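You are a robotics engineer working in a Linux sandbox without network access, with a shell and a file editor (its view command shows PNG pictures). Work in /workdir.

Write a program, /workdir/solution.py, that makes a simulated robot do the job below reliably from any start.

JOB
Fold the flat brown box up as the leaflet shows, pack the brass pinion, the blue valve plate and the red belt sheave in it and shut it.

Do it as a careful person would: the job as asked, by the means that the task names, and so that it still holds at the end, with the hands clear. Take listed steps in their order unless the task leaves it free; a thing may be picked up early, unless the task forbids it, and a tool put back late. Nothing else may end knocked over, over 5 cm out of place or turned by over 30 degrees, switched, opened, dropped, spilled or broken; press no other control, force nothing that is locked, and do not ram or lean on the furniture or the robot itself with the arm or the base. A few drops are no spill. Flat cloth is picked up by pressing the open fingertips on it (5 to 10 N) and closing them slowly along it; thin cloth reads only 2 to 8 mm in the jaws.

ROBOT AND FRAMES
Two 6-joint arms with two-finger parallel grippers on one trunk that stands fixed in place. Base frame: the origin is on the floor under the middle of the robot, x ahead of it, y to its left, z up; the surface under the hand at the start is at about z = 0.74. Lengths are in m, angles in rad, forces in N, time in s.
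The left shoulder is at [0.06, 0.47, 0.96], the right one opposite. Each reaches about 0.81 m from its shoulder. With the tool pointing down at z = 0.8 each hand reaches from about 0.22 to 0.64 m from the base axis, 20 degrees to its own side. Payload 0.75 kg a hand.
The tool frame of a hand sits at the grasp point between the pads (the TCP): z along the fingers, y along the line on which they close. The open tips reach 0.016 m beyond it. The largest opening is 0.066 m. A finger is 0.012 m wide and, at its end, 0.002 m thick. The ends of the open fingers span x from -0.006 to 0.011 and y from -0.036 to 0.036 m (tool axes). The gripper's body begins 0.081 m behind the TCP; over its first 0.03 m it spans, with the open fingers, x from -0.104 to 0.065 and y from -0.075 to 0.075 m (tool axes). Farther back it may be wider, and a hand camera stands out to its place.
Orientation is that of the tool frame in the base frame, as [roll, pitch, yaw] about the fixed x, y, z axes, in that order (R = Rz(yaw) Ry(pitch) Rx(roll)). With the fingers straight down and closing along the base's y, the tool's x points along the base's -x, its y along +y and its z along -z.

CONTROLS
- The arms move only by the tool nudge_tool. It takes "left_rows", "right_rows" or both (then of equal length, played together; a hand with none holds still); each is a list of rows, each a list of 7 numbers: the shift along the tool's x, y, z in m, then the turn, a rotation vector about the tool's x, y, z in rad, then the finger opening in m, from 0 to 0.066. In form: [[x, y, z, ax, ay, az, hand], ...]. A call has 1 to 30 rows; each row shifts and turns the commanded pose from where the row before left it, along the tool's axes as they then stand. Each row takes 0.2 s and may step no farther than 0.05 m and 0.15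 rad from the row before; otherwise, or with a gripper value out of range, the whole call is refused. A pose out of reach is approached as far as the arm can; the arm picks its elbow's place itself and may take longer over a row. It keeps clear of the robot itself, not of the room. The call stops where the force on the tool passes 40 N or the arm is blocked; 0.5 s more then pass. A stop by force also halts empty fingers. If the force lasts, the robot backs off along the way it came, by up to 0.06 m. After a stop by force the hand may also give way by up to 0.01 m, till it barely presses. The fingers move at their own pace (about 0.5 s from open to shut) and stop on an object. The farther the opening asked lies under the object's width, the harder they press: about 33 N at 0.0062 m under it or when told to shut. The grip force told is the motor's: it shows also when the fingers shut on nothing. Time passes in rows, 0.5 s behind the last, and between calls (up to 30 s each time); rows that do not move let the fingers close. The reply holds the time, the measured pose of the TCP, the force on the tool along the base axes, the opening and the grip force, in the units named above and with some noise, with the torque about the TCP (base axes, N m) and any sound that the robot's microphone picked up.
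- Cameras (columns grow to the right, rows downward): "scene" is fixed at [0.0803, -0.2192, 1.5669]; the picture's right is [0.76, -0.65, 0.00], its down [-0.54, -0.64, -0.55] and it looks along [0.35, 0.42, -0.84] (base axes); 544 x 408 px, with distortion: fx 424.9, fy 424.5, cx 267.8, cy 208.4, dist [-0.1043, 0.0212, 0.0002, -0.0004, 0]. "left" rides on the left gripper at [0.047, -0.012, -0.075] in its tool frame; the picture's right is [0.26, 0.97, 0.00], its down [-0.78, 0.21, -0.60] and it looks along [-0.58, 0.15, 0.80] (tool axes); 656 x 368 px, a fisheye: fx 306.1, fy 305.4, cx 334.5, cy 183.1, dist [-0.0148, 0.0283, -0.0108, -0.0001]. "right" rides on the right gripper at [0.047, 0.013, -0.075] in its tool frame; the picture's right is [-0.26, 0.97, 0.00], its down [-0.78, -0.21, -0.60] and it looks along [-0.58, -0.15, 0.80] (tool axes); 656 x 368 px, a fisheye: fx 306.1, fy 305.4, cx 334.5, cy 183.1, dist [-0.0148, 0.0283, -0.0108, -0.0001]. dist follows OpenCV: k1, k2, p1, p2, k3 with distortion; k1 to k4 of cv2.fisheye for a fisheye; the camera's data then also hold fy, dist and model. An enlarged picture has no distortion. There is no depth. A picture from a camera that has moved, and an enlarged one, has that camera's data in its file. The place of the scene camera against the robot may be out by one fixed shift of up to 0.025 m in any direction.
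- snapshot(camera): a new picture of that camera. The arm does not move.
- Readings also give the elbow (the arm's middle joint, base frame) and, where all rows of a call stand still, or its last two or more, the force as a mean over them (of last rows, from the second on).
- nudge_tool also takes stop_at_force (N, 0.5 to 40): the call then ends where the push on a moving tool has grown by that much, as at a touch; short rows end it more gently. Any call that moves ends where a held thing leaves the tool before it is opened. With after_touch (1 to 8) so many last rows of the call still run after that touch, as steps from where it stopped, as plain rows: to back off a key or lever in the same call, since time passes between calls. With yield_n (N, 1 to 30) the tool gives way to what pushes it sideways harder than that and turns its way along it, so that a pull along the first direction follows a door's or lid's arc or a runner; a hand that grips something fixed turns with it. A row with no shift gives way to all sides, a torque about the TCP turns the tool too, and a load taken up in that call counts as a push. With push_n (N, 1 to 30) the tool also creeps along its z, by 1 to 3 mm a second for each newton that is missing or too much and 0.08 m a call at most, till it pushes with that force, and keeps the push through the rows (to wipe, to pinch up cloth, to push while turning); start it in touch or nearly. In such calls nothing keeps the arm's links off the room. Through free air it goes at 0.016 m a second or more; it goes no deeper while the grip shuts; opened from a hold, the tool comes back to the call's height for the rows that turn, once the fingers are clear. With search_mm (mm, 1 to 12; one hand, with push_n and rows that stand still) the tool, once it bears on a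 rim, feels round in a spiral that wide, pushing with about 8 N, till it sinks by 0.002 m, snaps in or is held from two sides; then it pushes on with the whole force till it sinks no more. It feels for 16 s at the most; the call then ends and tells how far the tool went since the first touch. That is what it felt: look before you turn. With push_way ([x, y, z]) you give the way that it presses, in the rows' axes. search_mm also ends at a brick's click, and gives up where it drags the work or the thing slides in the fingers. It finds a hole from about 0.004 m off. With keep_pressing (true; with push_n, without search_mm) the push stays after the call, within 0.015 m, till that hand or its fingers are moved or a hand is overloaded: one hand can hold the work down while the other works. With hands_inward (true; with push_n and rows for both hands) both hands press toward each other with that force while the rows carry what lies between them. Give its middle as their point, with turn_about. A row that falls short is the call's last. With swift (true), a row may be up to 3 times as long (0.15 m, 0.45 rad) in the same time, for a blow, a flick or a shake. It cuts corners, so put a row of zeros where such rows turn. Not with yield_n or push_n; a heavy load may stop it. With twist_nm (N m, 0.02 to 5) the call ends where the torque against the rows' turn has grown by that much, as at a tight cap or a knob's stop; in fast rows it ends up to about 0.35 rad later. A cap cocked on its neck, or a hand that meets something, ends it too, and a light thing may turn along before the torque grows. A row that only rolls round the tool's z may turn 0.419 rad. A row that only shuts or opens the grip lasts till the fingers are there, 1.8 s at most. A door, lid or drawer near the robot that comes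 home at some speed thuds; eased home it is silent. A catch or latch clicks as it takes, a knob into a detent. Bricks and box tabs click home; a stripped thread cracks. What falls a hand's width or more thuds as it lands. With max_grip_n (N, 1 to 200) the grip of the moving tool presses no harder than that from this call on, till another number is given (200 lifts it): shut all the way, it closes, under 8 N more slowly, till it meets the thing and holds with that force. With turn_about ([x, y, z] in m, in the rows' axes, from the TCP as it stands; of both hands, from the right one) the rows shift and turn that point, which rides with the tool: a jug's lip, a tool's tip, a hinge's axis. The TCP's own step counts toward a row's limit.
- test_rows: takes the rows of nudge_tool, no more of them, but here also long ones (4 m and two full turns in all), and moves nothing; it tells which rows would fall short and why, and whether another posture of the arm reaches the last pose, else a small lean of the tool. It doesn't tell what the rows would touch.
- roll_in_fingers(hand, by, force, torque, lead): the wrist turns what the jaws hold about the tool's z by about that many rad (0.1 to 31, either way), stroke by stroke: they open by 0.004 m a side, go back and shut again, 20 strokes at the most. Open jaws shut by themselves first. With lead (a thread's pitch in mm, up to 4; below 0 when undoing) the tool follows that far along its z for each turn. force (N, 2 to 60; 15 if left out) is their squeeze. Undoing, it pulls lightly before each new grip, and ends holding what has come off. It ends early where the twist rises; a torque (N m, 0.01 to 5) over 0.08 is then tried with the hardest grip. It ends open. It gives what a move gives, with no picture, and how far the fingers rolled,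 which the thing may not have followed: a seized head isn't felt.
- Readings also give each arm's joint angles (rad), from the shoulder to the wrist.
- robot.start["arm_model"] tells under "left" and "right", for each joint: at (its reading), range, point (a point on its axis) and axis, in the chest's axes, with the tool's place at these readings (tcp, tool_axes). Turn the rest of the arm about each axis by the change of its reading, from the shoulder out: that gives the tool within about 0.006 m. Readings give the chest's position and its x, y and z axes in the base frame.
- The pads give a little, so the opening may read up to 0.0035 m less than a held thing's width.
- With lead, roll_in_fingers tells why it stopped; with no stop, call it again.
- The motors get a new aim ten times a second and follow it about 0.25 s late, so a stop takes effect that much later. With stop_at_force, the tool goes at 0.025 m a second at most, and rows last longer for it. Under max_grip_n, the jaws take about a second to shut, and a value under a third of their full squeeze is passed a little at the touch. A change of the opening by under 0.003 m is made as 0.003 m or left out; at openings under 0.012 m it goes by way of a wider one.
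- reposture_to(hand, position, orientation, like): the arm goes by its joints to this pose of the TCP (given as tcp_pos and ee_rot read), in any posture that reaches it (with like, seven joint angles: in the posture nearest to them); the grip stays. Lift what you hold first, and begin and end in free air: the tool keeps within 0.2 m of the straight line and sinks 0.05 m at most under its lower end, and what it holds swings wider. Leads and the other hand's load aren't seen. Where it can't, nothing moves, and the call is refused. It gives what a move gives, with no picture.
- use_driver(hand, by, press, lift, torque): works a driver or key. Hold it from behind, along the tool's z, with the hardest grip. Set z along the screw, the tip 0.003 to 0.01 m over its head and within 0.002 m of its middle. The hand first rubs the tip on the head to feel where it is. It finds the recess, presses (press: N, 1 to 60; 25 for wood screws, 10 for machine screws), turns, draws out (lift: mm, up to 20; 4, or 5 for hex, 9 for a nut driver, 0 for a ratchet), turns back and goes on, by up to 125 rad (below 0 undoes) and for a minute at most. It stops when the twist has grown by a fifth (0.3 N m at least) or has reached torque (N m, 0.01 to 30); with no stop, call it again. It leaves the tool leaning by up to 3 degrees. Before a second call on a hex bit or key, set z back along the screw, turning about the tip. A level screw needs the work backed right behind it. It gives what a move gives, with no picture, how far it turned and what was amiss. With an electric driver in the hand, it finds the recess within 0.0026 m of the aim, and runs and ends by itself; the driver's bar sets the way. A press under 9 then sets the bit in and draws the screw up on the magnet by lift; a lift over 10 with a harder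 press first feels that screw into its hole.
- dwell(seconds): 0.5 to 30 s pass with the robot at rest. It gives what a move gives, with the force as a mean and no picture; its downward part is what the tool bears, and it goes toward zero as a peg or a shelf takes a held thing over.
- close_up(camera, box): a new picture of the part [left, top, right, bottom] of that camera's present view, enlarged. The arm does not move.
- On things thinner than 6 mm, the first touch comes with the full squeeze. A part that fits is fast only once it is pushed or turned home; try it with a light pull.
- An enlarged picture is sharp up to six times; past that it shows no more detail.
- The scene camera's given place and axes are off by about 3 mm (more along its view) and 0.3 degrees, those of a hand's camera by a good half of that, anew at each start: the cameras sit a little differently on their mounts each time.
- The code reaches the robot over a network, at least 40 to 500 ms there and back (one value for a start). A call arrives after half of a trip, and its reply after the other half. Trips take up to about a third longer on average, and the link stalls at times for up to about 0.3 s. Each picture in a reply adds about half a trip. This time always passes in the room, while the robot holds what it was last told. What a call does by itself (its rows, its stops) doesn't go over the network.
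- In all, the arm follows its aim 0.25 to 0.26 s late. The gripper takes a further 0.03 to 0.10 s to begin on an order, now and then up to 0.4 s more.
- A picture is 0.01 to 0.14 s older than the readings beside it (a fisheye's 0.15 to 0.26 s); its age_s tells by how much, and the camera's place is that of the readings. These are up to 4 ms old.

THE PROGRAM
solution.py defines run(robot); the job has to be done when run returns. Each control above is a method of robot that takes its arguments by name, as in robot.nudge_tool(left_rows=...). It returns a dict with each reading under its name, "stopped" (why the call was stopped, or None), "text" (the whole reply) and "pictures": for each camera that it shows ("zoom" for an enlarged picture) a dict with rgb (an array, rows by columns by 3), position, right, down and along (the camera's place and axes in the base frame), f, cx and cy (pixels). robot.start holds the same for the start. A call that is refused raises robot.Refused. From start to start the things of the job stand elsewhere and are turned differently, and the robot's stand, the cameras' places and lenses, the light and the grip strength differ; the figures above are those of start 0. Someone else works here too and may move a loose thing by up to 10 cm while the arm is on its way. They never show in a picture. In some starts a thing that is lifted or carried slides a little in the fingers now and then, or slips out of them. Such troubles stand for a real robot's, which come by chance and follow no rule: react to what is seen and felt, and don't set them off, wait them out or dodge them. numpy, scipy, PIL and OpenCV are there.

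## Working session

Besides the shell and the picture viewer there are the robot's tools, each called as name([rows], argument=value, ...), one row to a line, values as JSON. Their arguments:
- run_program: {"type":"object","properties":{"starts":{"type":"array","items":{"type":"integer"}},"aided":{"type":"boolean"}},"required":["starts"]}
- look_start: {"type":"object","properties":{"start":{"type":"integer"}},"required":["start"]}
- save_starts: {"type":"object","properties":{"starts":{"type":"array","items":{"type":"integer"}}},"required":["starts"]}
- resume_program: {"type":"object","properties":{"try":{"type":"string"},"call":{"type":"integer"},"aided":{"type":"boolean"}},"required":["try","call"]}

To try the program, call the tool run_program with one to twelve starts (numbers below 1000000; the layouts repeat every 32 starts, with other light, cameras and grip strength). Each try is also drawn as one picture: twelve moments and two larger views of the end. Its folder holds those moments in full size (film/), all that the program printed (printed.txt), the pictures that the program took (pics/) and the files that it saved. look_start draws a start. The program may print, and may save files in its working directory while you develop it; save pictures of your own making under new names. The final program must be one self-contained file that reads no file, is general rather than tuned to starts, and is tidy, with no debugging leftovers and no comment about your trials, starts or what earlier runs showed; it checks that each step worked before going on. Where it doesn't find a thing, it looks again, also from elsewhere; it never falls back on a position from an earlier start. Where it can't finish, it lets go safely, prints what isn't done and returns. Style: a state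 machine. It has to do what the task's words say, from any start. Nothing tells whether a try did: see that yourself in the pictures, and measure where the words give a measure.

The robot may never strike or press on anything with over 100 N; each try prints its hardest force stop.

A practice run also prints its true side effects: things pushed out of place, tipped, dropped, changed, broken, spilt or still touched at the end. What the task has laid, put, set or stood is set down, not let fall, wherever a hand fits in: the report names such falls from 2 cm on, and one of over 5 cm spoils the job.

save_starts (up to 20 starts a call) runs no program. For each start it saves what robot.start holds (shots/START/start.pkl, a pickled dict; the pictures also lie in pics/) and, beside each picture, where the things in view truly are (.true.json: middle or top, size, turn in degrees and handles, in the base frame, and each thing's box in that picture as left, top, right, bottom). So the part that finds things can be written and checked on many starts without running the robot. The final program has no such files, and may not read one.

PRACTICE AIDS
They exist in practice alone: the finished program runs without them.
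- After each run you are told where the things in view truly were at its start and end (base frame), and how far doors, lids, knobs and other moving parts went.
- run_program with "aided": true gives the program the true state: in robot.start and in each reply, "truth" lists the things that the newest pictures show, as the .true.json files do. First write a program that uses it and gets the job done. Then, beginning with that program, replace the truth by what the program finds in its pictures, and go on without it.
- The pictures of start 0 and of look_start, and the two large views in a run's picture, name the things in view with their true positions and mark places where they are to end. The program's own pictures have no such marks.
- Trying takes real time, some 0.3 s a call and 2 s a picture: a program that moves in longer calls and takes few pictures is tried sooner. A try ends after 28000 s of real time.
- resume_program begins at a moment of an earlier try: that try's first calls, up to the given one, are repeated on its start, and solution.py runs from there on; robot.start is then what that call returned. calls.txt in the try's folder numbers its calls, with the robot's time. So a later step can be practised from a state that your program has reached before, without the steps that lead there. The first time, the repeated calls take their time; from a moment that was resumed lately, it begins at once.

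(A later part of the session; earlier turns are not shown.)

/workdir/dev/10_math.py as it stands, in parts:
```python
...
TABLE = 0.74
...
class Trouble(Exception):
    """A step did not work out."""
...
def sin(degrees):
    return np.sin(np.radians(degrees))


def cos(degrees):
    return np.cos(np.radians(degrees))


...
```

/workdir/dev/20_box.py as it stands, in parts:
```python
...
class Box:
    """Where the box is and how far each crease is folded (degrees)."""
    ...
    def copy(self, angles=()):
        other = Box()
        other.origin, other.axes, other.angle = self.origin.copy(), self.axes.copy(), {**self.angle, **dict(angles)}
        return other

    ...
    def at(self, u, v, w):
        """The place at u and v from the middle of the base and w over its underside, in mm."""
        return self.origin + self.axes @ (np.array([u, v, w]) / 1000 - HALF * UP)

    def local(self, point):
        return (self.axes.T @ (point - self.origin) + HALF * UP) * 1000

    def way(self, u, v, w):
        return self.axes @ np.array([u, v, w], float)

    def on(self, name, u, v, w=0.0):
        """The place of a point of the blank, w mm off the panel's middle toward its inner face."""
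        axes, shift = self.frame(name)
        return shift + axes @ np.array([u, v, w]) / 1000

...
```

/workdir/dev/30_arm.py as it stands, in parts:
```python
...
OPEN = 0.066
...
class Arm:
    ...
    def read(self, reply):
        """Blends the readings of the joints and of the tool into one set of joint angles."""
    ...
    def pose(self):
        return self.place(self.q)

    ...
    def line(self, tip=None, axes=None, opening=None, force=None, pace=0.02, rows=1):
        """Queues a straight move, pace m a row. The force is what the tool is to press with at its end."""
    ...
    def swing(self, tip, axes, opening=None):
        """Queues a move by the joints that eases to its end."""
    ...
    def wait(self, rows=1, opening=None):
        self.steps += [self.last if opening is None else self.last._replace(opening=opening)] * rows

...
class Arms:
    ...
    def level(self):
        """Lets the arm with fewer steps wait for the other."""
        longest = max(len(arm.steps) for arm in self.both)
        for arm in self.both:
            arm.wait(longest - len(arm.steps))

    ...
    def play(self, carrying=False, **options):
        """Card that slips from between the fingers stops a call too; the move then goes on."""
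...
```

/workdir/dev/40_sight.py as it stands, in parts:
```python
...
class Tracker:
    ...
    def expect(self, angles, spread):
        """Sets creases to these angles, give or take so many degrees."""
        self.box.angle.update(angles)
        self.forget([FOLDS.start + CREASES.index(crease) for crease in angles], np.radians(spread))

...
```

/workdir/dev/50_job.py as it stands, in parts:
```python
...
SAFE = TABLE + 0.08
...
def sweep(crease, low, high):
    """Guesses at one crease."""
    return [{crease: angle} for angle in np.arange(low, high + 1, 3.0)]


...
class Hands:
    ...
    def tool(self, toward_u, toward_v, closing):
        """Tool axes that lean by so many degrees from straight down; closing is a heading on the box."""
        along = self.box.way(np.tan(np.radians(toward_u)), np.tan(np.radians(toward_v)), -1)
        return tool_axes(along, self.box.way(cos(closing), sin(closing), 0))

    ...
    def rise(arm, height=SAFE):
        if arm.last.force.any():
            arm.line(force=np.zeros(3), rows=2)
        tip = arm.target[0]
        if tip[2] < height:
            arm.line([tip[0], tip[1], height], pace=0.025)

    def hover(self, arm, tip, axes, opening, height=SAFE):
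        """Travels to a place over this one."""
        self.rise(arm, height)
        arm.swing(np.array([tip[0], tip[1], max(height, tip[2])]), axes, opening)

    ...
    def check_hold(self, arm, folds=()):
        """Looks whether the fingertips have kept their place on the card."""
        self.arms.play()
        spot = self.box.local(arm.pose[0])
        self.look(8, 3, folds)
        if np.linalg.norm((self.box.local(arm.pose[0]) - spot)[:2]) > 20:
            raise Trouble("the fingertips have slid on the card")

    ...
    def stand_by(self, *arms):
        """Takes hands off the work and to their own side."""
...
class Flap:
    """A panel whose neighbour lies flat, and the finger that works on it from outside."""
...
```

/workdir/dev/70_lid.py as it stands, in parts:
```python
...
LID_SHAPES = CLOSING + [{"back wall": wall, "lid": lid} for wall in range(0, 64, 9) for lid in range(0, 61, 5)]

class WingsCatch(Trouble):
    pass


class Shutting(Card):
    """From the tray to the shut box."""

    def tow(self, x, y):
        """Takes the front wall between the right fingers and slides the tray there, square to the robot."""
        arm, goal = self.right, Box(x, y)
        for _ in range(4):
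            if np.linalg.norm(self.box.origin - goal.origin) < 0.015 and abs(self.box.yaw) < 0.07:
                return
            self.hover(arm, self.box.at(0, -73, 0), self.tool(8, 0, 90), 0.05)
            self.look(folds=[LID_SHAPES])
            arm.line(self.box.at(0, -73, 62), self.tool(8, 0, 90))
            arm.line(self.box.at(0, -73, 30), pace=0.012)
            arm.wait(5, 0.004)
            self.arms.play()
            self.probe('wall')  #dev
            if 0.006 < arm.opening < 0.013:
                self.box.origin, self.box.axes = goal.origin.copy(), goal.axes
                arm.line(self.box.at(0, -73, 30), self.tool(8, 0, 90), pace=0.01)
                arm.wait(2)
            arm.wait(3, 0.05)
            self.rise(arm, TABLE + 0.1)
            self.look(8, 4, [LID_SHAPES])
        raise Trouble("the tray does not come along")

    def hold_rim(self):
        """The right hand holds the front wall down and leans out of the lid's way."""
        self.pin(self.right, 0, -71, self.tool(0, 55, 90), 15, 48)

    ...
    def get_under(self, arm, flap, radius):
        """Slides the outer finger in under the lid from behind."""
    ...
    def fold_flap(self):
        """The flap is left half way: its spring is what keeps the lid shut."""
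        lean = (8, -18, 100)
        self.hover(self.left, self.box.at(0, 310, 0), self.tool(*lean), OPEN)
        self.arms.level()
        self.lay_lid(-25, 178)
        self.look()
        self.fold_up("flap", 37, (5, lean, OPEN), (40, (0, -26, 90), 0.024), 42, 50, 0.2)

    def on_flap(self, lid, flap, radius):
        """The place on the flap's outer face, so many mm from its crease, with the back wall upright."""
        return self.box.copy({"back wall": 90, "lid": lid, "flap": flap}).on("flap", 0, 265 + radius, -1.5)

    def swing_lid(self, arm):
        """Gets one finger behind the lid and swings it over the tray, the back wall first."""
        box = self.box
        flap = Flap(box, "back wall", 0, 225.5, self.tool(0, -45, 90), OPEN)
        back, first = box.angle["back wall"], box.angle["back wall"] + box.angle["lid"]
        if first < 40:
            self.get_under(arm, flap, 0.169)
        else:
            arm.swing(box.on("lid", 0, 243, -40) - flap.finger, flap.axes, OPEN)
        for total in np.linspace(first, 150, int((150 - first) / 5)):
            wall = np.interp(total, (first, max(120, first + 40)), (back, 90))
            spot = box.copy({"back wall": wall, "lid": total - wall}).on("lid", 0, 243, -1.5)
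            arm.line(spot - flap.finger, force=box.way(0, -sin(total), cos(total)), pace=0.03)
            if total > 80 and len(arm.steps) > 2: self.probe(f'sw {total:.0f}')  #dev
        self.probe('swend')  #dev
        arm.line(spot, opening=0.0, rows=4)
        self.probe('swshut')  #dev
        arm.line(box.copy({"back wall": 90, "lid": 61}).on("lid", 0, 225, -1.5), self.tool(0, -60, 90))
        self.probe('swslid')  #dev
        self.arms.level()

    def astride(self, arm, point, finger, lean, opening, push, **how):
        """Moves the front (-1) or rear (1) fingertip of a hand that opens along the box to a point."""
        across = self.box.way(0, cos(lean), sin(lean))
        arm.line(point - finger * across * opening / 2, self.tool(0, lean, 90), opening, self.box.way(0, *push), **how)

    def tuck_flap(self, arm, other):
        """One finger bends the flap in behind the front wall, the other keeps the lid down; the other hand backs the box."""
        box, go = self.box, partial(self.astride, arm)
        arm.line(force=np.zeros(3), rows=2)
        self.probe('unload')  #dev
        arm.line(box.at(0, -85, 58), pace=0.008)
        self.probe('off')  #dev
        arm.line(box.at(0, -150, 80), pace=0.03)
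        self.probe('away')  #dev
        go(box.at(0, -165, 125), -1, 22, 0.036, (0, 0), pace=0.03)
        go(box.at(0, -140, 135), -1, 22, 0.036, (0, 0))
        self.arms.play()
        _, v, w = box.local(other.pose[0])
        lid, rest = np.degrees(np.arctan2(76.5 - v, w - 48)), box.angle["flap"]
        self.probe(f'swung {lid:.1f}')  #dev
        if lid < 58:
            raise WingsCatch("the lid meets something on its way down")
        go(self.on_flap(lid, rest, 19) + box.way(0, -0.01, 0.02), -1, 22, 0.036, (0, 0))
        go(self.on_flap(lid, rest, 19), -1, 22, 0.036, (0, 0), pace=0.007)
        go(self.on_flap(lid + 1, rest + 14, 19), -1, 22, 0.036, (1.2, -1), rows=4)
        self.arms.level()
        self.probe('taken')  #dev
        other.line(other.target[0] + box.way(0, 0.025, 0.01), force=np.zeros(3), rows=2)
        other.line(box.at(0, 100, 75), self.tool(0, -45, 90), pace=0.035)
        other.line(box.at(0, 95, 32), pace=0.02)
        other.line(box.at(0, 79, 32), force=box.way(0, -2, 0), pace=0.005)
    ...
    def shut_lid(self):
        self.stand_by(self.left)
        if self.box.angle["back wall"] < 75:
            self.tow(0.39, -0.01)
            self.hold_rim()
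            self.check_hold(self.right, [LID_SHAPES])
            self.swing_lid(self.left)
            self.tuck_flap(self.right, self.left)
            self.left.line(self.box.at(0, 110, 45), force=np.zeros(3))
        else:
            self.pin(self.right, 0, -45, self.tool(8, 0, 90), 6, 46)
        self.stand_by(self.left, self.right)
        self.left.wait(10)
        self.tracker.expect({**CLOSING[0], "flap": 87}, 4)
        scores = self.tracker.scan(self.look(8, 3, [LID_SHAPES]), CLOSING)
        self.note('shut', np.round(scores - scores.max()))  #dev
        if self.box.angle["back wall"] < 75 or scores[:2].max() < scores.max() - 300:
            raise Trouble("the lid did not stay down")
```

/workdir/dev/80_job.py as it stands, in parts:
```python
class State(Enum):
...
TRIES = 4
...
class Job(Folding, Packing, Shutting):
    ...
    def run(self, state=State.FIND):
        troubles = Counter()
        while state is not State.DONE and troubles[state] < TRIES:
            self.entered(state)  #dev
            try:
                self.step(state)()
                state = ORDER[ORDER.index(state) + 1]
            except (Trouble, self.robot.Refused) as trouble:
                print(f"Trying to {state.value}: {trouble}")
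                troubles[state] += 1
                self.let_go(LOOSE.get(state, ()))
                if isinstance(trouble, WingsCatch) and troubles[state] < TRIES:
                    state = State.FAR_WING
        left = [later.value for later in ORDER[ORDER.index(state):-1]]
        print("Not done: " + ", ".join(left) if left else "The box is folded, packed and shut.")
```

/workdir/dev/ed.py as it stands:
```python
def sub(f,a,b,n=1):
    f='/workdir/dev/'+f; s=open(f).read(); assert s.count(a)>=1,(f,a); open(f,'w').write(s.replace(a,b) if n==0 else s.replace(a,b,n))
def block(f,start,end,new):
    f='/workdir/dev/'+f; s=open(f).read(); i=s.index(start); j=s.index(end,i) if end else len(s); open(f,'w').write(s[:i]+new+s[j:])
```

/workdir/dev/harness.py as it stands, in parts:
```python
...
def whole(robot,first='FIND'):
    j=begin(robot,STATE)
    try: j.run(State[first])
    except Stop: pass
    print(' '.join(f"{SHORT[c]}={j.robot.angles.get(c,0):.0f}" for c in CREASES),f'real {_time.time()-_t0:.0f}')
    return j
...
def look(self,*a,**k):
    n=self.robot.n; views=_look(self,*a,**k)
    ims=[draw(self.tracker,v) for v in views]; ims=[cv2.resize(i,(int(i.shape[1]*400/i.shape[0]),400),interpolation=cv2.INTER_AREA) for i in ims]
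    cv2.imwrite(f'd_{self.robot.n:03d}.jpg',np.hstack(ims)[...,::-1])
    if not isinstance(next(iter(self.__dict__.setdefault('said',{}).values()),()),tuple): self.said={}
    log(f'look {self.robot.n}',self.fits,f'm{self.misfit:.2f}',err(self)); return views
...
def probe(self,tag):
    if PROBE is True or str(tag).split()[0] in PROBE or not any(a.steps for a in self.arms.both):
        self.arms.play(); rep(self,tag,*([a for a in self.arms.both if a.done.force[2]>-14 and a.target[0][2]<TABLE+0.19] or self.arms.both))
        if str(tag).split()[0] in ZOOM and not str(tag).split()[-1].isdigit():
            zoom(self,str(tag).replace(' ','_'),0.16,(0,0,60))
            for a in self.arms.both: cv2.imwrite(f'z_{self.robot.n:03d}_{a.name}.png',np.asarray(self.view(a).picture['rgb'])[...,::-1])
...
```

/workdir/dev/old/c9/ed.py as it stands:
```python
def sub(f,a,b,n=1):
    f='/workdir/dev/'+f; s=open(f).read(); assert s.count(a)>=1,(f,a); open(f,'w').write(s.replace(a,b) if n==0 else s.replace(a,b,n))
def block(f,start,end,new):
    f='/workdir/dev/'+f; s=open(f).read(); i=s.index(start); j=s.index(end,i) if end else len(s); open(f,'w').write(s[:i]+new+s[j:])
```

```bash
cd /workdir; grep -E '^(26[5-9]) ' runs/088_start4/calls.txt; grep -E '^(30[89]|31[0-2]) ' runs/085_start12/calls.txt;  grep -E '^(29[0-4]) ' runs/085_start9/calls.txt; cat dev/40_sight.py
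```

```text
265 542.1 s snapshot
266 549.7 s nudge_tool
267 556.4 s nudge_tool
268 560.8 s nudge_tool
269 560.9 s close_up
308 670.1 s snapshot
309 678.0 s nudge_tool
310 684.9 s nudge_tool
311 689.4 s nudge_tool
312 696.3 s nudge_tool
290 674.4 s snapshot
291 682.1 s nudge_tool
292 689.0 s nudge_tool
293 693.7 s nudge_tool
294 700.6 s nudge_tool


# Sight: the box's outline in the pictures tells its place, its creases and the errors of the arms

BOX, FOLDS = slice(0, 6), slice(6, 20)
JOINTS = {"left": slice(20, 26), "right": slice(35, 41)}
SHIFT = {"left": slice(26, 29), "right": slice(41, 44)}
MOUNT = {"left": slice(29, 35), "right": slice(44, 50), "scene": slice(50, 56)}
BLUR = slice(56, 62)
AREA = np.array([[0.15, -0.55], [0.85, 0.75]])


def balanced(picture):
    """The picture without its colour cast, as told by the robot's own dark grey parts."""
    rgb = cv2.GaussianBlur(np.asarray(picture, np.float32), (0, 0), 0.7)
    bright, clipped = rgb.mean(2), rgb[..., 0] > 245
    grey = rgb[(bright > 12) & (bright < np.clip(np.percentile(bright, 30), 30, 70))]
    grey = grey[np.ptp(grey, axis=1) < 0.45 * grey.mean(1)]
    if len(grey) > 500:
        rgb /= np.median(grey / grey.mean(1, keepdims=True), 0) ** 0.85
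    red, green, blue = rgb.transpose(2, 0, 1)
    red[clipped] = np.maximum(red, green + 0.67 * (green - blue))[clipped]
    return rgb


class View:
    """A picture with the place of its camera."""

    def __init__(self, picture, camera, arm=None):
        self.picture, self.camera, self.arm = picture, camera, arm
        self.q = arm.q.copy() if arm else None
        self.told = (np.array(picture["position"]), Rotation.from_matrix(
            np.stack([picture["right"], picture["down"], picture["along"]], 1)).as_matrix())
        self.eye, self.axes = self.told
        self.rgb = balanced(picture["rgb"])
        red, green, blue = self.rgb.transpose(2, 0, 1)
        self.bright, self.warmth = self.rgb.mean(2), np.log((red + 5) / (blue + 5))
        self.yellowness = (green - blue) / np.maximum(red - blue, 1)
        self.card = (self.warmth > 0.22) & (self.warmth < 0.8) & (np.abs(self.yellowness - 0.6) < 0.25) & (self.bright > 35)
        self.table = (self.warmth < -0.04) & (self.warmth > -0.45) & (self.bright > 45)
        self.paint = {"red": (self.warmth > 0.45) & (np.abs(self.yellowness) < 0.3),
                      "blue": (self.warmth < -0.55) & (self.bright > 15),
                      "brass": (self.warmth > 0.2) & (self.yellowness > np.interp(self.warmth, (0.5, 0.7), (0.72, 0.52)))}

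    def correct(self, mount):
        """Puts the camera where the errors of its arm and of its mount say that it is."""
        self.eye, self.axes = self.told
        if self.arm:
            (read_tip, read_axes, _), (tip, axes) = self.arm.chain(self.q), self.arm.place(self.q)
            turn = axes @ read_axes.T
            self.eye, self.axes = tip + turn @ (self.eye - read_tip), turn @ self.axes
        self.eye, self.axes = self.eye + self.axes @ mount[:3], self.axes @ rotation(mount[3:])

    def project(self, points):
        x, y, z = np.moveaxis((points - self.eye) @ self.axes, -1, 0)
        model, k = self.picture.get("model"), self.picture.get("dist")
        if model == "fisheye":
            r = np.hypot(x, y) + 1e-12
            t = np.arctan2(r, z)
            scale = t * np.polyval([*k[::-1], 1], np.minimum(t, 1.4) ** 2) / r
            a, b = x * scale, y * scale
        else:
            a, b = x / np.maximum(z, 1e-3), y / np.maximum(z, 1e-3)
            if model == "radial":
                r2 = np.minimum(a * a + b * b, 1.5)
                scale = np.polyval([k[4], k[1], k[0], 1], r2)
                a, b = (a * scale + 2 * k[2] * a * b + k[3] * (r2 + 2 * a * a),
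                        b * scale + k[2] * (r2 + 2 * b * b) + 2 * k[3] * a * b)
        f = self.picture["f"]
        return np.stack([f * a + self.picture["cx"], self.picture.get("fy", f) * b + self.picture["cy"]], -1)

    def plan(self, image, height, cell, area=AREA):
        """The picture as seen from straight above on a level plane: rows along x, columns along y."""
        x, y = np.meshgrid(*(np.arange(a, b, cell) for a, b in zip(*area)), indexing="ij")
        points = np.stack([x, y, np.full(x.shape, height)], -1)
        return self.sample(image, self.project(points), 0) * (unit(points - self.eye) @ self.axes[:, 2] > 0.4)

    @staticmethod
    def sample(image, pixels, outside=np.nan):
        return map_coordinates(image.astype(np.float32), [pixels[..., 1], pixels[..., 0]], order=1, cval=outside)


def twist(about, axes):
    """What shifts along these axes and turns round them through a point do, as shifts and turns about the origin."""
    return np.block([[axes, np.cross(about, axes.T).T], [np.zeros((3, 3)), axes]])


class Tracker:
    """A Kalman filter over the box and the errors of arms and cameras, fed with the box's edges."""

    def __init__(self, arms):
        self.arms, self.box = arms, Box()
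        self.mount = {camera: np.zeros(6) for camera in MOUNT}
        spread = np.zeros(BLUR.stop)
        for hand in JOINTS:
            spread[JOINTS[hand]] = [0.012, 0.012, 0.015, 0.05, 0.05, 0.05]
            spread[SHIFT[hand]] = 0.002
            spread[MOUNT[hand]] = [0.0015] * 3 + [0.003] * 3
        spread[MOUNT["scene"]] = [0.012] * 3 + [0.005] * 3
        self.covariance = np.diag(spread ** 2)

    def forget(self, indices, spread):
        self.covariance[indices, :] = self.covariance[:, indices] = 0
        self.covariance[indices, indices] = np.square(spread)

    def loosen(self, mm=2.0, degrees=1.0):
        """The box may have slid; it lies flat on the table."""
        self.box.origin[2], self.box.axes = TABLE + HALF, rz(self.box.yaw)
        self.covariance[[0, 1, 5], [0, 1, 5]] += np.array([mm / 1000, mm / 1000, np.radians(degrees)]) ** 2
        self.forget([2, 3, 4], [0.0001, 0.001, 0.001])

    def expect(self, angles, spread):
        """Sets creases to these angles, give or take so many degrees."""
        self.box.angle.update(angles)
        self.forget([FOLDS.start + CREASES.index(crease) for crease in angles], np.radians(spread))

    def doubt(self, crease):
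        index = FOLDS.start + CREASES.index(crease)
        return np.degrees(np.sqrt(self.covariance[index, index]))

    def apply(self, change):
        self.box.origin = self.box.origin + change[:3]
        self.box.axes = rotation(change[3:6]) @ self.box.axes
        for crease, turn in zip(CREASES, change[FOLDS]):
            self.box.angle[crease] += np.degrees(turn)
        for arm in self.arms.both:
            arm.offset = arm.offset + change[JOINTS[arm.name]]
            arm.shift = arm.shift + change[SHIFT[arm.name]]
        for camera in MOUNT:
            self.mount[camera] = self.mount[camera] + change[MOUNT[camera]]

    def influence(self, view, points, panels, gradient):
        """How each unknown changes a pixel measure that has this gradient at these points of the box."""
        wrench = np.c_[gradient, np.cross(points, gradient)]
        rows = np.zeros((len(points), BLUR.stop))
        rows[:, BOX] = wrench @ twist(self.box.origin, np.eye(3))
        for index, crease in enumerate(CREASES):
            _, pivot, axis, _ = PANELS[crease]
            axis = self.box.frame(crease)[0] @ [*axis, 0]
            rows[:, FOLDS.start + index] = wrench @ np.r_[np.cross(self.box.on(crease, *pivot), axis), axis]
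        rows[:, FOLDS] *= CARRIES[panels]
        rows[:, MOUNT[view.camera]] = rows[:, BLUR] = -wrench @ twist(view.eye, view.axes)
        if view.arm:
            tip, _, jacobian = view.arm.chain(view.q + view.arm.offset)
            rows[:, JOINTS[view.camera]] = -wrench @ twist(tip, np.eye(3)) @ jacobian
            rows[:, SHIFT[view.camera]] = -gradient
        return rows

    def outline(self, view):
        """The points where the box should stand against the background, and the picture's normal there."""
        frames = [self.box.frame(name) for name in NAMES]
        axes, shifts = np.array([f[0] for f in frames])[EDGE_PANEL], np.array([f[1] for f in frames])[EDGE_PANEL]
        points = np.einsum("nij,nj->ni", axes, EDGE_POINT) + shifts
        outward, face = np.einsum("nij,nj->ni", axes, EDGE_NORMAL), axes[:, :, 2]
        rays = points - view.eye
        corner = np.sign((rays * face).sum(1) * (rays * outward).sum(1))[:, None]
        points = points - corner * HALF * face
        rays = points - view.eye
        across = unit(np.cross(rays, np.cross(face, outward)))
        across *= np.sign((across * (outward - corner * face)).sum(1))[:, None]
        margin = 3 * np.linalg.norm(rays, axis=1)[:, None] / view.picture["f"]
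        free = (self.box.cast(view.eye, rays + across * margin)[0] < 0) & (rays @ view.axes[:, 2] > 0.01)
        points, across, tangent = points[free], across[free], np.cross(face, outward)[free]
        pixels = view.project(points)
        slopes = np.stack([(view.project(points + step) - pixels) * 1e5 for step in np.eye(3) / 1e5], 2)
        normal = unit(np.einsum("nij,nj->ni", slopes, tangent)[:, ::-1] * (1, -1) + 1e-9)
        gradient = np.einsum("ni,nij->nj", normal, slopes)
        sign = np.sign((gradient * across).sum(1))[:, None]
        return points, EDGE_PANEL[free], pixels, normal * sign, gradient * sign

    @staticmethod
    def edges(view, pixels, normal, reach):
        """How far along each normal the card gives way to the background, and where it does so at all."""
        steps = np.arange(-np.ceil(reach.max()) - 4, np.ceil(reach.max()) + 4.1, 0.5)
        line = pixels[:, None] + steps[None, :, None] * normal[:, None]
        contrast, card, warmth, bright = (view.sample(image, line) for image in (
            view.rgb[..., 0] - view.rgb[..., 2], view.card, view.warmth, view.bright))
        fall = np.nan_to_num(contrast[:, 5:-7] - contrast[:, 7:-5])
        near = np.abs(steps[6:-6]) / reach[:, None]
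        lit = bright[:, 12:] / (bright[:, :-12] + 1)
        behind = (warmth[:, 12:] < -0.04) & (lit > 0.3) | (warmth[:, 12:] < 0.12) & (lit > 0.55)
        fits = (card[:, :-12] > 0.5) & behind & (near <= 1)
        score = np.where(fits, fall * (1 - 0.5 * near), 0)
        each, best = np.arange(len(pixels)), np.clip(score.argmax(1), 1, score.shape[1] - 2)
        a, b, c = fall[each, best - 1], fall[each, best], fall[each, best + 1]
        return steps[6:-6][best] + 0.25 * np.clip((a - c) / (a - 2 * b + c - 1e-6), -1, 1), score[each, best] > 4

    def known(self, degrees):
        """The panels whose creases are known that well."""
        return [name for name in NAMES if all(self.doubt(crease) < degrees for crease in carried_by(name))]

    def stencil(self, box, eye, cell):
        """The box's shadow on the table round its middle, as cast from the eye, with a rim of the other sign."""
        known, middle = self.known(10), 90
        sure, whole = np.zeros((2, 2 * middle + 1, 2 * middle + 1), np.uint8)
        for name in NAMES:
            axes, shift = box.frame(name)
            rays = np.array(PANELS[name][3]) / 1000 @ axes[:, :2].T + shift - eye
            stretch = 1 / np.maximum(rays[:, 2:] / (box.origin[2] - eye[2]), 0.1)
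            corners = (eye + rays * stretch - box.origin)[:, 1::-1] / cell + middle
            for image in (sure, whole) if name in known and stretch.max() < 1.3 else (whole,):
                cv2.fillPoly(image, [np.int32(corners * 16)], 1, shift=4)
        return sure.astype(np.float32) - (cv2.dilate(sure, np.ones((9, 9))) > whole)

    def search(self, views, turn, reach, shape=()):
        """The place near the present one where the box covers most card, and how many square m of it."""
        cell, best, box = 0.004, (-np.inf, None), self.box.copy(shape)
        plans = [view.plan(view.card.astype(np.float32) - view.table, TABLE + 2 * HALF, cell) for view in views]
        places = AREA[0] + cell * np.moveaxis(np.indices(plans[0].shape), 0, -1)
        too_far = np.linalg.norm(places - self.box.origin[:2], axis=-1) > reach
        for yaw in self.box.yaw + np.radians(np.arange(-turn, turn, 3)):
            box.axes = rz(yaw)
            score = sum(cv2.filter2D(plan, -1, self.stencil(box, view.eye, cell), borderType=cv2.BORDER_CONSTANT)
                        for view, plan in zip(views, plans)) * cell ** 2 - too_far
            if score.max() > best[0]:
                best = score.max(), Box(*places.reshape(-1, 2)[score.argmax()], yaw)
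        return best[1], best[0]

    def relocate(self, views, guesses):
        """Searches for the box in its present shape and in a sample of the guesses at it."""
        shapes = [{}] + guesses[::max(1, len(guesses) // 9)]
        seen, area = max((self.search(views, 45, 0.16, shape) for shape in shapes), key=lambda match: match[1])
        if area < 0.012:
            raise Trouble("the box is out of sight")
        self.box.origin, self.box.axes = seen.origin, seen.axes
        self.loosen(12, 4)

    @staticmethod
    def cover(view, box, names):
        """Where in the picture these panels are."""
        image = np.zeros(view.card.shape, np.uint8)
        for name in names:
            axes, shift = box.frame(name)
            pixels = view.project(EDGE_POINT[EDGE_PANEL == NAMES.index(name)] @ axes.T + shift)
            cv2.fillPoly(image, [np.int32(np.clip(pixels, -2000, 2000) * 16)], 1, shift=4)
        return image > 0

    def scan(self, views, guesses):
        """For each guess at some creases: by how many square mm the panels on them cover more card than table."""
        moved = [name for name in NAMES if guesses[0].keys() & carried_by(name)]
        scores = np.zeros(len(guesses))
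        for view in views:
            free = ~self.cover(view, self.box, [name for name in NAMES if name not in moved])
            pixel = 1000 * np.linalg.norm(self.box.on(moved[0], *PANELS[moved[0]][3][0]) - view.eye) / view.picture["f"]
            evidence = (view.card.astype(np.float32) - view.table) * free * pixel ** 2
            scores += [evidence[self.cover(view, self.box.copy(guess), moved)].sum() for guess in guesses]
        return scores

    def misfit(self, views):
        """The share of table among what shows where the box should be."""
        covers = [self.cover(view, self.box, self.known(5)) for view in views]
        table, card = np.sum([(view.table[on].sum(), view.card[on].sum()) for view, on in zip(views, covers)], 0)
        return table / (table + card + 1)

    def leap(self, view, seen):
        """The likeliest change of the unknowns that puts the box where a search saw it."""
        spots = [(u, v, 3) for u in (-90, 90) for v in (-120, 0, 120, 240)]
        points, goals = (np.array([box.at(*spot) for spot in spots]) for box in (self.box, seen))
        rows, misses = [], []
        for point, goal in zip(points, goals):
            ray = unit(goal - view.eye)
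            across = np.eye(3) - np.outer(ray, ray)
            rows.append(self.influence(view, np.array([point] * 3), [0] * 3, across))
            misses.append(across @ (goal - point))
        rows, misses = np.vstack(rows), np.concatenate(misses)
        gain = self.covariance @ rows.T
        return gain @ np.linalg.solve(rows @ gain + 0.008 ** 2 * np.eye(len(rows)), misses)

    def update(self, view, wide=False):
        """Fits the model to a picture. Returns how many points of its outline lie on an edge there."""
        view.correct(self.mount[view.camera])
        seen, area = self.search([view], 18, 0.1) if wide else (None, 0)
        self.forget(list(range(BLUR.start, BLUR.stop)), [0.0003] * 3 + [0.0015] * 3)
        prior = self.covariance + 1e-14 * np.eye(BLUR.stop)
        information, change = np.linalg.inv(prior), self.leap(view, seen) if area > 0.023 else np.zeros(BLUR.stop)
        self.apply(change)
        for limit in (30, 30, 20, 12, 8, 5, 3, 2.5):
            view.correct(self.mount[view.camera] + change[BLUR])
            points, panels, pixels, normal, gradient = self.outline(view)
            rows = self.influence(view, points, panels, gradient)
            reach = np.clip(3 * np.sqrt(((rows @ prior) * rows).sum(1)), 2.5, limit)
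            miss, found = self.edges(view, pixels, normal, reach) if len(points) else (reach, reach < 0)
            if found.sum() < 12:
                self.apply(-change)
                return 0
            rows, miss, step = rows[found], miss[found], np.zeros(BLUR.stop)
            for floor in (max(0.5, limit / 4), max(0.5, limit / 8), 0.5, 0.5, 0.5):
                left = miss - rows @ step
                scale = max(floor, 1.5 * np.median(np.abs(left)))
                weight = 0.25 / (scale ** 2 + left ** 2)
                total = information + rows.T @ (rows * weight[:, None])
                step = np.linalg.solve(total, rows.T @ (weight * miss) - information @ change)
            self.apply(step)
            change = change + step
        self.covariance = np.linalg.inv(total)
        view.correct(self.mount[view.camera] + change[BLUR])
        return int((np.abs(miss - rows @ step) < 1.0).sum())
```

```bash
cd /workdir; cat dev/60_pack.py dev/45_parts.py dev/20_box.py
```

```text
LEAN = 15
BODY = np.array([(x, y, -0.094) for x in (-0.034, 0.03) for y in (-0.075, 0.075)]
                + [(0.064, y, -0.084) for y in (-0.028, 0.028)] + [(-0.118, y, -0.096) for y in (-0.022, 0.022)])
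LOOKOUTS = [(0.27, -0.32), (0.28, -0.12), (0.42, -0.34), (0.36, 0.0)]
PARKING = [np.array([x, y, TABLE + THICK]) for x in np.arange(0.32, 0.57, 0.02) for y in (-0.23, -0.27, -0.31)]


def leaning(heading):
    """Tool axes that lean toward a heading and close across it."""
    return rz(heading) @ ry(-np.radians(LEAN)) @ DOWN


class Packing(Hands):
    def survey(self, *needed):
        """Finds the parts; for those needed it looks again from elsewhere."""
        missing = set(needed)
        for lookout in [None] + LOOKOUTS:
            if lookout:
                point = np.array([*lookout, TABLE + 0.2])
                self.hover(self.right, point, self.upright(self.right, point, 0), OPEN, point[2])
            self.arms.play()
            views = self.view(self.right), self.view()
            for part in self.parts:
                near, far = (part.find(view, self.box) for view in views)
                share, place, yaw = near if near[0] > min(0.7, far[0]) else far
                self.found(part, near, far)  #dev
                if share > 0.55:
                    part.place, part.yaw = place, yaw
                    missing.discard(part)
            if not missing:
                return
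        raise Trouble(f"the {missing.pop().name} is not to be seen")

    def room(self, part, points, box=True):
        """How far these points keep from the other parts and from the box."""
        outlines = [other.footprint for other in self.parts if other is not part] + ([self.box.footprint] if box else [])
        return min(-cv2.pointPolygonTest(np.float32(outline), (point[0], point[1]), True)
                   for outline in outlines for point in points)

    def grip(self, part, place):
        """The room that the handiest grip on the part would have there, and the tool's axes for it."""
        shoulder, grips = self.right.shoulder, []
        outward = np.arctan2(*(place - shoulder)[1::-1])
        for turn in np.radians(np.arange(-90, 91, 15)) if part.round else [wrap(2 * (part.yaw - outward)) / 2]:
            axes = leaning(outward + turn)
            tip = place - 0.013 * UP
            fingers = [tip + side * 0.036 * axes[:, 1] for side in (-1, 1)]
            room = min(0.572 - np.linalg.norm(tip - (HAND + TIP[2]) * axes[:, 2] - shoulder),
                       (tip + BODY @ axes.T)[:, 0].min() - 0.19,
                       self.room(part, fingers, self.box.angle["far side"] > 45) - 0.012, 0.02)
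            grips.append((room - 0.002 * abs(turn), axes))
        return max(grips, key=lambda grip: grip[0])

    def approach(self, part, axes, opening):
        """Goes over a part and tells whether it still lies there."""
        expected = part.place
        self.hover(self.right, expected - 0.075 * axes[:, 2] + 0.012 * axes[:, 0], axes, opening)
        self.survey(part)
        return np.linalg.norm(part.place - expected) < 0.015

    def back_off(self, part):
        """Rises from a part and looks where it lies now."""
        arm = self.right
        self.rise(arm)
        tip, axes = arm.target
        arm.line(tip + 0.04 * axes[:, 0] + 0.02 * UP, opening=OPEN)
        self.survey(part)

    def slide(self, part, goal):
        """Draws a part over its support with the fingertips on its top."""
        arm = self.right
        axes = self.upright(arm, part.place, 0) if part.place[0] > 0.3 else self.tool(-20, 0, 90)
        if self.approach(part, axes, 0.022):
            arm.line(part.place + 0.025 * UP)
            self.land(arm, part.place - 0.001 * UP, 8)
            self.probe('on')  #dev
            way = (goal - part.place) * (1, 1, 0)
            arm.line(force=arm.last.force + 3 * unit(way))
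            arm.line(arm.target[0] + way, pace=0.012)
            arm.wait(1)
            self.probe('slid')  #dev
            self.back_off(part)

    def handier(self, part):
        """A place near the part, with a free way to it, where it is easier to take."""
        def worth(goal):
            clear = self.room(part, np.linspace(part.place, goal, 5)[1:]) - part.radius
            return min(self.grip(part, goal)[0], 0.01) + min(clear, 0.005) - 0.05 * np.linalg.norm(goal - part.place)

        return max((part.place + far * np.array([*way, 0]) for far in (0.03, 0.06, 0.09) for way in CIRCLE), key=worth)

    def pick(self, part):
        """Tries to take a part and tells whether the fingers hold it."""
        arm = self.right
        room, axes = self.grip(part, part.place)
        if room < 0:
            self.slide(part, self.handier(part))
            return False
        if not self.approach(part, axes, OPEN):
            return False
        axes = axes if part.round else self.grip(part, part.place)[1]
        tip = part.place - 0.012 * UP + 0.002 * np.cross(axes[:, 1], UP)
        arm.line(tip + 0.025 * UP, axes, pace=0.02)
        arm.line(tip, pace=0.008)
        arm.wait(1)
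        self.probe('down')  #dev
        arm.wait(5, 0.0)
        self.arms.play()
        self.probe('shut')  #dev
        if abs(arm.opening - part.width) < 0.006:
            return True
        arm.wait(3, OPEN)
        self.back_off(part)
        return False

    def set_down(self, tip, axes, height):
        arm = self.right
        self.rise(arm, TABLE + height)
        arm.line(np.r_[tip[:2], TABLE + height], axes, pace=0.03)
        arm.line(tip + 0.015 * UP, pace=0.015)
        arm.line(tip, pace=0.005)
        arm.line(force=-3 * UP, rows=2)
        self.arms.play(carrying=True)
        self.probe('set')  #dev

    def carry(self, part, goal, heading, height):
        """Takes the part in the fingers to a place of its top's middle, or back if the way is barred."""
        arm = self.right
        tip, axes = arm.target
        try:
            self.set_down(goal + (tip[2] - part.place[2]) * UP, leaning(heading), height)
        except Trouble as trouble:
            print(f"Carrying the {part.name}: {trouble}")
            if arm.opening > part.width - 0.008:
                self.set_down(tip, axes, height)
        arm.line(opening=part.width + 0.012, force=np.zeros(3), rows=4)
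        self.back_off(part)

    def park(self, part):
        """Puts a part aside, clear of the ground that the folding takes."""
        for _ in range(8):
            if part.footprint[:, 1].max() < -0.185 and self.grip(part, part.place)[0] > 0:
                return
            if self.pick(part):
                goal = max(PARKING, key=lambda goal: min(self.room(part, [goal]), 0.07) - 0.03 * np.linalg.norm(goal - part.place))
                self.carry(part, goal, np.arctan2(*(goal - self.right.shoulder)[1::-1]), 0.04)
        raise Trouble(f"the {part.name} could not be put aside")

    def pack(self, part):
        for _ in range(8):
            u, v, _ = self.box.local(part.place)
            if np.hypot(u - part.spot[0], v - part.spot[1]) < 12:
                return
            if abs(u) < 88 and abs(v) < 72:
                self.slide(part, self.box.at(*part.spot, 21))
            elif self.pick(part):
                self.carry(part, self.box.at(*part.spot, 21), self.box.yaw + np.pi / 2, 0.07)
        raise Trouble(f"the {part.name} could not be packed")

    def clear_ground(self):
        self.stand_by(self.left)
        self.survey(*self.parts)
        for part in sorted(self.parts, key=lambda part: part.place[1]) + self.parts:
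            self.park(part)

    def pack_all(self):
        self.stand_by(self.right)
        self.look()
        self.survey(*self.parts)
        for part in self.parts * 2:
            self.pack(part)


# The parts: outlines in m, the width that the fingers take and the place in the box in mm

THICK = 0.018
CIRCLE = np.array([(cos(a), sin(a)) for a in range(0, 360, 15)])


class Part:
    def __init__(self, name, paint, outline, spot):
        self.name, self.paint, self.outline, self.spot = name, paint, np.array(outline), spot
        self.width, self.radius = np.ptp(self.outline[:, 1]), np.linalg.norm(self.outline, axis=1).max()
        self.round = len(outline) > 4
        self.place, self.yaw = None, 0.0

    @property
    def footprint(self):
        return self.place[:2] + self.outline @ rz(self.yaw)[:2, :2].T

    def silhouette(self, eye, middle, yaw, cell, size):
        """The part as the eye sees it, drawn round its middle on the level of its top."""
        top = self.outline @ rz(yaw)[:2, :2].T
        foot = top + (eye[:2] - middle[:2] - top) * THICK / (eye[2] - middle[2] + THICK)
        image = np.zeros((2 * size + 1, 2 * size + 1), np.uint8)
        corners = np.int32((np.vstack([top, foot])[:, ::-1] / cell + size) * 16)
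        return cv2.fillConvexPoly(image, cv2.convexHull(corners), 1, shift=4)

    def fit(self, view, evidence, middle):
        """The share of the part that shows near a guess, and the place of its top's middle and its yaw there."""
        cell, size, reach = 0.001, 65, 30
        corner = middle[:2] - (size + reach) * cell
        plan = view.plan(evidence, middle[2], cell, (corner, corner + (2 * (size + reach) + 0.5) * cell))
        inside, around = np.maximum(plan, -0.7).astype(np.float32), np.maximum(plan, 0).astype(np.float32)
        best = (-np.inf,)
        for yaw in np.radians([0] if self.round else np.arange(0, 180, 3)):
            shape = self.silhouette(view.eye, middle, yaw, cell, size)
            rim = cv2.dilate(shape, np.ones((17, 17))) - shape
            score = (cv2.matchTemplate(inside, shape.astype(np.float32), cv2.TM_CCORR)
                     - cv2.matchTemplate(around, rim.astype(np.float32), cv2.TM_CCORR)) / shape.sum()
            if score.max() > best[0]:
                peak = np.argwhere(score > score.max() - 0.01).mean(0)
                best = score.max(), middle + np.r_[(peak - reach) * cell, 0], yaw
        return best

    def find(self, view, box):
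        """The best match of the part in a picture: its share, its place and its yaw."""
        paint, on_box = view.paint[self.paint], Tracker.cover(view, box, NAMES)
        evidence = np.where(paint, 1.0, -1.0 * (view.table | view.card))
        if self.paint == "brass":
            evidence[view.card & ~paint & (cv2.dilate(np.uint8(on_box), np.ones((7, 7))) == 0)] = 0.6
        cell = 0.004
        plan = view.plan(np.maximum(evidence, 0), TABLE + THICK, cell).astype(np.float32)
        blobs = cv2.blur(plan, (11, 11)) - 1.5 * cv2.blur(plan, (31, 31))
        peaks = np.argwhere((blobs == cv2.dilate(blobs, np.ones((13, 13)))) & (blobs > 0.1))
        peaks = sorted(peaks, key=lambda peak: -blobs[tuple(peak)])[:3]
        guesses = [np.r_[AREA[0] + cell * peak, TABLE + THICK] for peak in peaks]
        for guess in guesses:
            guess[2] += 2 * HALF * (box.cast(guess, -UP[None])[0][0] >= 0)
        return max((self.fit(view, evidence, guess) for guess in guesses), key=lambda fit: fit[0], default=(0, None, 0))


def parts():
    return [Part("brass pinion", "brass", 0.0235 * CIRCLE, (-32, -28)),
            Part("blue valve plate", "blue", np.array([(33, 20), (-33, 20), (-33, -20), (33, -20)]) / 1000, (35, 0)),
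            Part("red belt sheave", "red", 0.025 * CIRCLE, (-32, 30))]


# The blank: outlines in mm in the frame of its base (u across, v toward the lid, w up)

HALF = 0.0015
SIDE = [(91.5, -75), (136.5, -75), (136.5, 75), (91.5, 75)]
FRONT_EAR = [(94, -73.5), (94, -133), (125, -133), (135, -113), (135, -73.5)]
BACK_EAR = [(94, 73.5), (135, 73.5), (135, 105), (125, 125.5), (94, 125.5)]
WING = [(86, 127.5), (92, 129), (98, 132), (107, 140.5), (116, 152.5), (124.5, 168), (124.5, 244), (86, 258)]


def mirrored(outline):
    return [(-u, v) for u, v in outline[::-1]]


def symmetric(half):
    return half + mirrored(half)


# name: parent, a point on the crease, the axis about which it folds up, outline
PANELS = {
    "base": (None, (0, 0), (0, 0), symmetric([(91.5, -76.5), (91.5, 76.5)])),
    "far side": ("base", (91.5, 0), (0, -1), SIDE),
    "near side": ("base", (-91.5, 0), (0, 1), mirrored(SIDE)),
    "far front ear": ("far side", (0, -73.5), (-1, 0), FRONT_EAR),
    "near front ear": ("near side", (0, -73.5), (-1, 0), mirrored(FRONT_EAR)),
    "far back ear": ("far side", (0, 73.5), (1, 0), BACK_EAR),
    "near back ear": ("near side", (0, 73.5), (1, 0), mirrored(BACK_EAR)),
    "front wall": ("base", (0, -76.5), (-1, 0), symmetric([(93, -123), (93, -83), (91.5, -76.5)])),
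    "wall top": ("front wall", (0, -121.5), (-1, 0), symmetric([(88.5, -128.2), (88.5, -121.5)])),
    "inner wall": ("wall top", (0, -128.2), (-1, 0),
                   symmetric([(33, -172.5), (34, -176), (66, -176), (67, -172.5), (85.5, -172.5), (88.5, -128.2)])),
    "back wall": ("base", (0, 76.5), (1, 0), symmetric([(91.5, 76.5), (91.5, 123)])),
    "lid": ("back wall", (0, 121.5), (1, 0), symmetric([(88, 121.5), (88, 266.5)])),
    "far wing": ("lid", (86, 0), (0, -1), WING),
    "near wing": ("lid", (-86, 0), (0, 1), mirrored(WING)),
    "flap": ("lid", (0, 265), (1, 0), symmetric([(83, 265), (71, 302)])),
}
NAMES = list(PANELS)
CREASES = NAMES[1:]


def carried_by(name):
    """The creases between a panel and the base."""
    return [] if name == "base" else [name] + carried_by(PANELS[name][0])


def outline_samples(spacing=3.0):
    rows = []
    for index, name in enumerate(NAMES):
        corners = np.array(PANELS[name][3], float)
        for a, b in zip(corners, np.roll(corners, -1, 0)):
            length = np.linalg.norm(b - a)
            t = (b - a) / length
            rows += [(index, *(a + t * s), t[1], -t[0]) for s in np.arange(2, length - 1.9, spacing)]
    rows = np.array(rows)
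    flat = np.zeros(len(rows))
    return rows[:, 0].astype(int), np.c_[rows[:, 1:3] / 1000, flat], np.c_[rows[:, 3:], flat]


def panel_raster(name):
    """The panel drawn at two pixels a mm, with the middle of the base at row 400 and column 300."""
    image = np.zeros((1040, 600), np.uint8)
    cv2.fillPoly(image, [np.int32((np.array(PANELS[name][3]) * 2 + (300, 400)) * 16)], 1, shift=4)
    return image.astype(bool)


EDGE_PANEL, EDGE_POINT, EDGE_NORMAL = outline_samples()
RASTERS = [panel_raster(name) for name in NAMES]
CARRIES = np.array([[crease in carried_by(name) for crease in CREASES] for name in NAMES])


class Box:
    """Where the box is and how far each crease is folded (degrees)."""

    def __init__(self, x=0.0, y=0.0, yaw=0.0):
        self.origin = np.array([x, y, TABLE + HALF])
        self.axes = rz(yaw)
        self.angle = dict.fromkeys(CREASES, 0.0)

    @property
    def yaw(self):
        return np.arctan2(self.axes[1, 0], self.axes[0, 0])

    @property
    def footprint(self):
        corners = [self.on(name, *corner)[:2] for name in NAMES for corner in PANELS[name][3]]
        return cv2.convexHull(np.float32(corners))[:, 0]

    def copy(self, angles=()):
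        other = Box()
        other.origin, other.axes, other.angle = self.origin.copy(), self.axes.copy(), {**self.angle, **dict(angles)}
        return other

    def frame(self, name):
        """Rotation and shift that take a panel from the flat blank to its place."""
        if name == "base":
            return self.axes, self.origin
        parent, pivot, axis, _ = PANELS[name]
        axes, shift = self.frame(parent)
        pivot = np.array([*pivot, 0]) / 1000
        turned = axes @ rotation(np.array([*axis, 0]) * np.radians(self.angle[name]))
        return turned, shift + (axes - turned) @ pivot

    def at(self, u, v, w):
        """The place at u and v from the middle of the base and w over its underside, in mm."""
        return self.origin + self.axes @ (np.array([u, v, w]) / 1000 - HALF * UP)

    def local(self, point):
        return (self.axes.T @ (point - self.origin) + HALF * UP) * 1000

    def way(self, u, v, w):
        return self.axes @ np.array([u, v, w], float)

    def on(self, name, u, v, w=0.0):
        """The place of a point of the blank, w mm off the panel's middle toward its inner face."""
        axes, shift = self.frame(name)
        return shift + axes @ np.array([u, v, w]) / 1000

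    def cast(self, eye, rays):
        """For each ray from the eye: the nearest panel that it hits (or -1) and how far along the ray."""
        hit, depth = np.full(len(rays), -1), np.full(len(rays), np.inf)
        for index, name in enumerate(NAMES):
            axes, shift = self.frame(name)
            start, way = axes.T @ (eye - shift), rays @ axes
            for height in (-HALF, 0, HALF):
                far = (height - start[2]) / (way[:, 2] + 1e-12)
                cell = np.rint(np.clip((start[:2] + way[:, :2] * far[:, None]) * 2000 + (300, 400), 0, (599, 1039)))
                met = RASTERS[index][cell[:, 1].astype(int), cell[:, 0].astype(int)] & (far > 0) & (far < depth)
                hit[met], depth[met] = index, far[met]
        return hit, depth
```

```bash
cd /workdir; mkdir -p dev/old/c10; cp dev/[1-8]*.py dev/old/c10/; python3 - <<'E'
exec(open('dev/ed.py').read())
block('70_lid.py','class WingsCatch','class Shutting','''class Undone(Trouble):
    """The work of an earlier state has to be done again."""

    def __init__(self, text, state):
        super().__init__(text)
        self.state = state


''')
block('70_lid.py','    def tow(','    def hold_rim','''    def tow(self, x, y, slack=0.015):
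        """Takes the front wall between the fingers and slides the tray there, square to the robot."""
        for _ in range(5):
            if np.linalg.norm(self.box.origin[:2] - (x, y)) < slack and abs(self.box.yaw) < 5 * slack:
                return
            near = np.linalg.norm(self.box.at(-30, -73, 290) - self.right.shoulder) < 0.59
            arm, goal = (self.right, Box(x, y)) if near else (self.left, Box(0.37, 0.07))
            self.stand_by(self.left if near else self.right)
            self.hover(arm, self.box.at(0, -73, 0), self.tool(8, 0, 90), 0.05, SAFE if near else TABLE + 0.22)
            self.look(folds=[LID_SHAPES])
            arm.line(self.box.at(0, -73, 62), self.tool(8, 0, 90))
            arm.line(self.box.at(0, -73, 30), pace=0.012)
            arm.wait(5, 0.004)
            self.arms.play()
            self.probe('wall')  #dev
            if 0.006 < arm.opening < 0.013:
                self.box.origin, self.box.axes = goal.origin.copy(), goal.axes
                arm.line(self.box.at(0, -73, 30), self.tool(8, 0, 90), pace=0.01)
                arm.wait(2)
            arm.wait(3, 0.05)
            self.rise(arm, TABLE + (0.1 if near else 0.22))
            self.look(8, 4, [LID_SHAPES])
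        raise Trouble("the tray does not come along")

''')
sub('70_lid.py','''        lean = (8, -18, 100)
        self.hover(self.left, self.box.at(0, 310, 0)''','''        lean = (8, -18, 100)
        self.tow(0.435, -0.11, 0.04)
        self.hover(self.left, self.box.at(0, 310, 0)''')
block('70_lid.py','    def swing_lid','    def astride','''    def swing_lid(self, arm):
        """Swings the lid over the tray with one finger, so near its end that the flap keeps clear of the other finger."""
        box = self.box
        flap = Flap(box, "back wall", 0, 225.5, self.tool(0, -45, 90), OPEN)
        back, first = box.angle["back wall"], box.angle["back wall"] + box.angle["lid"]
        if first < 40:
            self.get_under(arm, flap, 0.172)
        else:
            arm.swing(box.on("lid", 0, 249, -40) - flap.finger, flap.axes, OPEN)
        for total in np.linspace(first, 150, int((150 - first) / 5)):
            wall = np.interp(total, (first, max(120, first + 40)), (back, 90))
            swung = box.copy({"back wall": wall, "lid": total - wall})
            spot = swung.on("lid", 0, np.interp(total, (125, 150), (249, 242)), -1.5)
            arm.line(spot - flap.finger, force=box.way(0, -sin(total), cos(total)), pace=0.03)
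            if total > 80 and len(arm.steps) > 2: self.probe(f'sw {total:.0f}x')  #dev
        self.probe('swend')  #dev
        for share in (0.8, 0.6, 0.4, 0.2, 0):
            arm.line(swung.on("lid", 0, 232 + 10 * share, -1.5) - share * flap.finger, opening=share * OPEN)
        self.probe('swshut')  #dev
        arm.line(swung.copy({"lid": 61}).on("lid", 0, 225, -1.5), self.tool(0, -60, 90))
        self.probe('swslid')  #dev
        self.arms.level()

''')
block('70_lid.py','    def tuck_flap','        go(self.on_flap(lid, rest, 19) +','''    def leave_rim(self, arm, other):
        """Takes the hand round the flap to a place over it, and checks that the lid has come down."""
        box = self.box
        arm.line(force=np.zeros(3), rows=2)
        arm.line(box.at(0, -85, 58), pace=0.008)
        arm.line(box.at(0, -150, 80), pace=0.03)
        self.astride(arm, box.at(0, -165, 125), -1, 22, 0.036, (0, 0), pace=0.03)
        self.astride(arm, box.at(0, -140, 135), -1, 22, 0.036, (0, 0))
        self.tracker.expect({"back wall": 88}, 1)
        self.tracker.expect({"lid": 65}, 3)
        self.check_hold(other)
        self.probe('swung')  #dev
        if self.lid_under(other) < 58:
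            raise Undone("the lid meets something on its way down", State.FAR_WING)

    def lid_under(self, arm):
        """The angle of the lid, as told by the fingertips on it."""
        _, v, w = self.box.local(arm.pose[0])
        return np.degrees(np.arctan2(76.5 - v, w - 48))

    def tuck_flap(self, arm, other):
        """One finger bends the flap in behind the front wall, the other keeps the lid down; the other hand backs the box."""
        box, go = self.box, partial(self.astride, arm)
        lid, rest = self.lid_under(other), box.angle["flap"]
''')
sub('70_lid.py','''            self.check_hold(self.right, [LID_SHAPES])
            self.swing_lid(self.left)
''','''            self.check_hold(self.right, [LID_SHAPES] + [sweep("flap", 0, 90)] * int(self.box.angle["back wall"] > 20))
            if self.box.angle["flap"] < 42:
                raise Undone("the flap has been bent back", State.FLAP)
            self.swing_lid(self.left)
            self.leave_rim(self.right, self.left)
''')
sub('80_job.py','''                if isinstance(trouble, WingsCatch) and troubles[state] < TRIES:
                    state = State.FAR_WING''','''                if isinstance(trouble, Undone) and troubles[state] < TRIES:
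                    state = trouble.state''')
E
dev/mk runs/085_start4/state_252_SHUT.pkl <<'E'
PROBE=['sw','swend']; TRIES=1; ZOOM=['sw','swend']
def run(robot): whole(robot,'SHUT')
E
```

```text
(no output)
```

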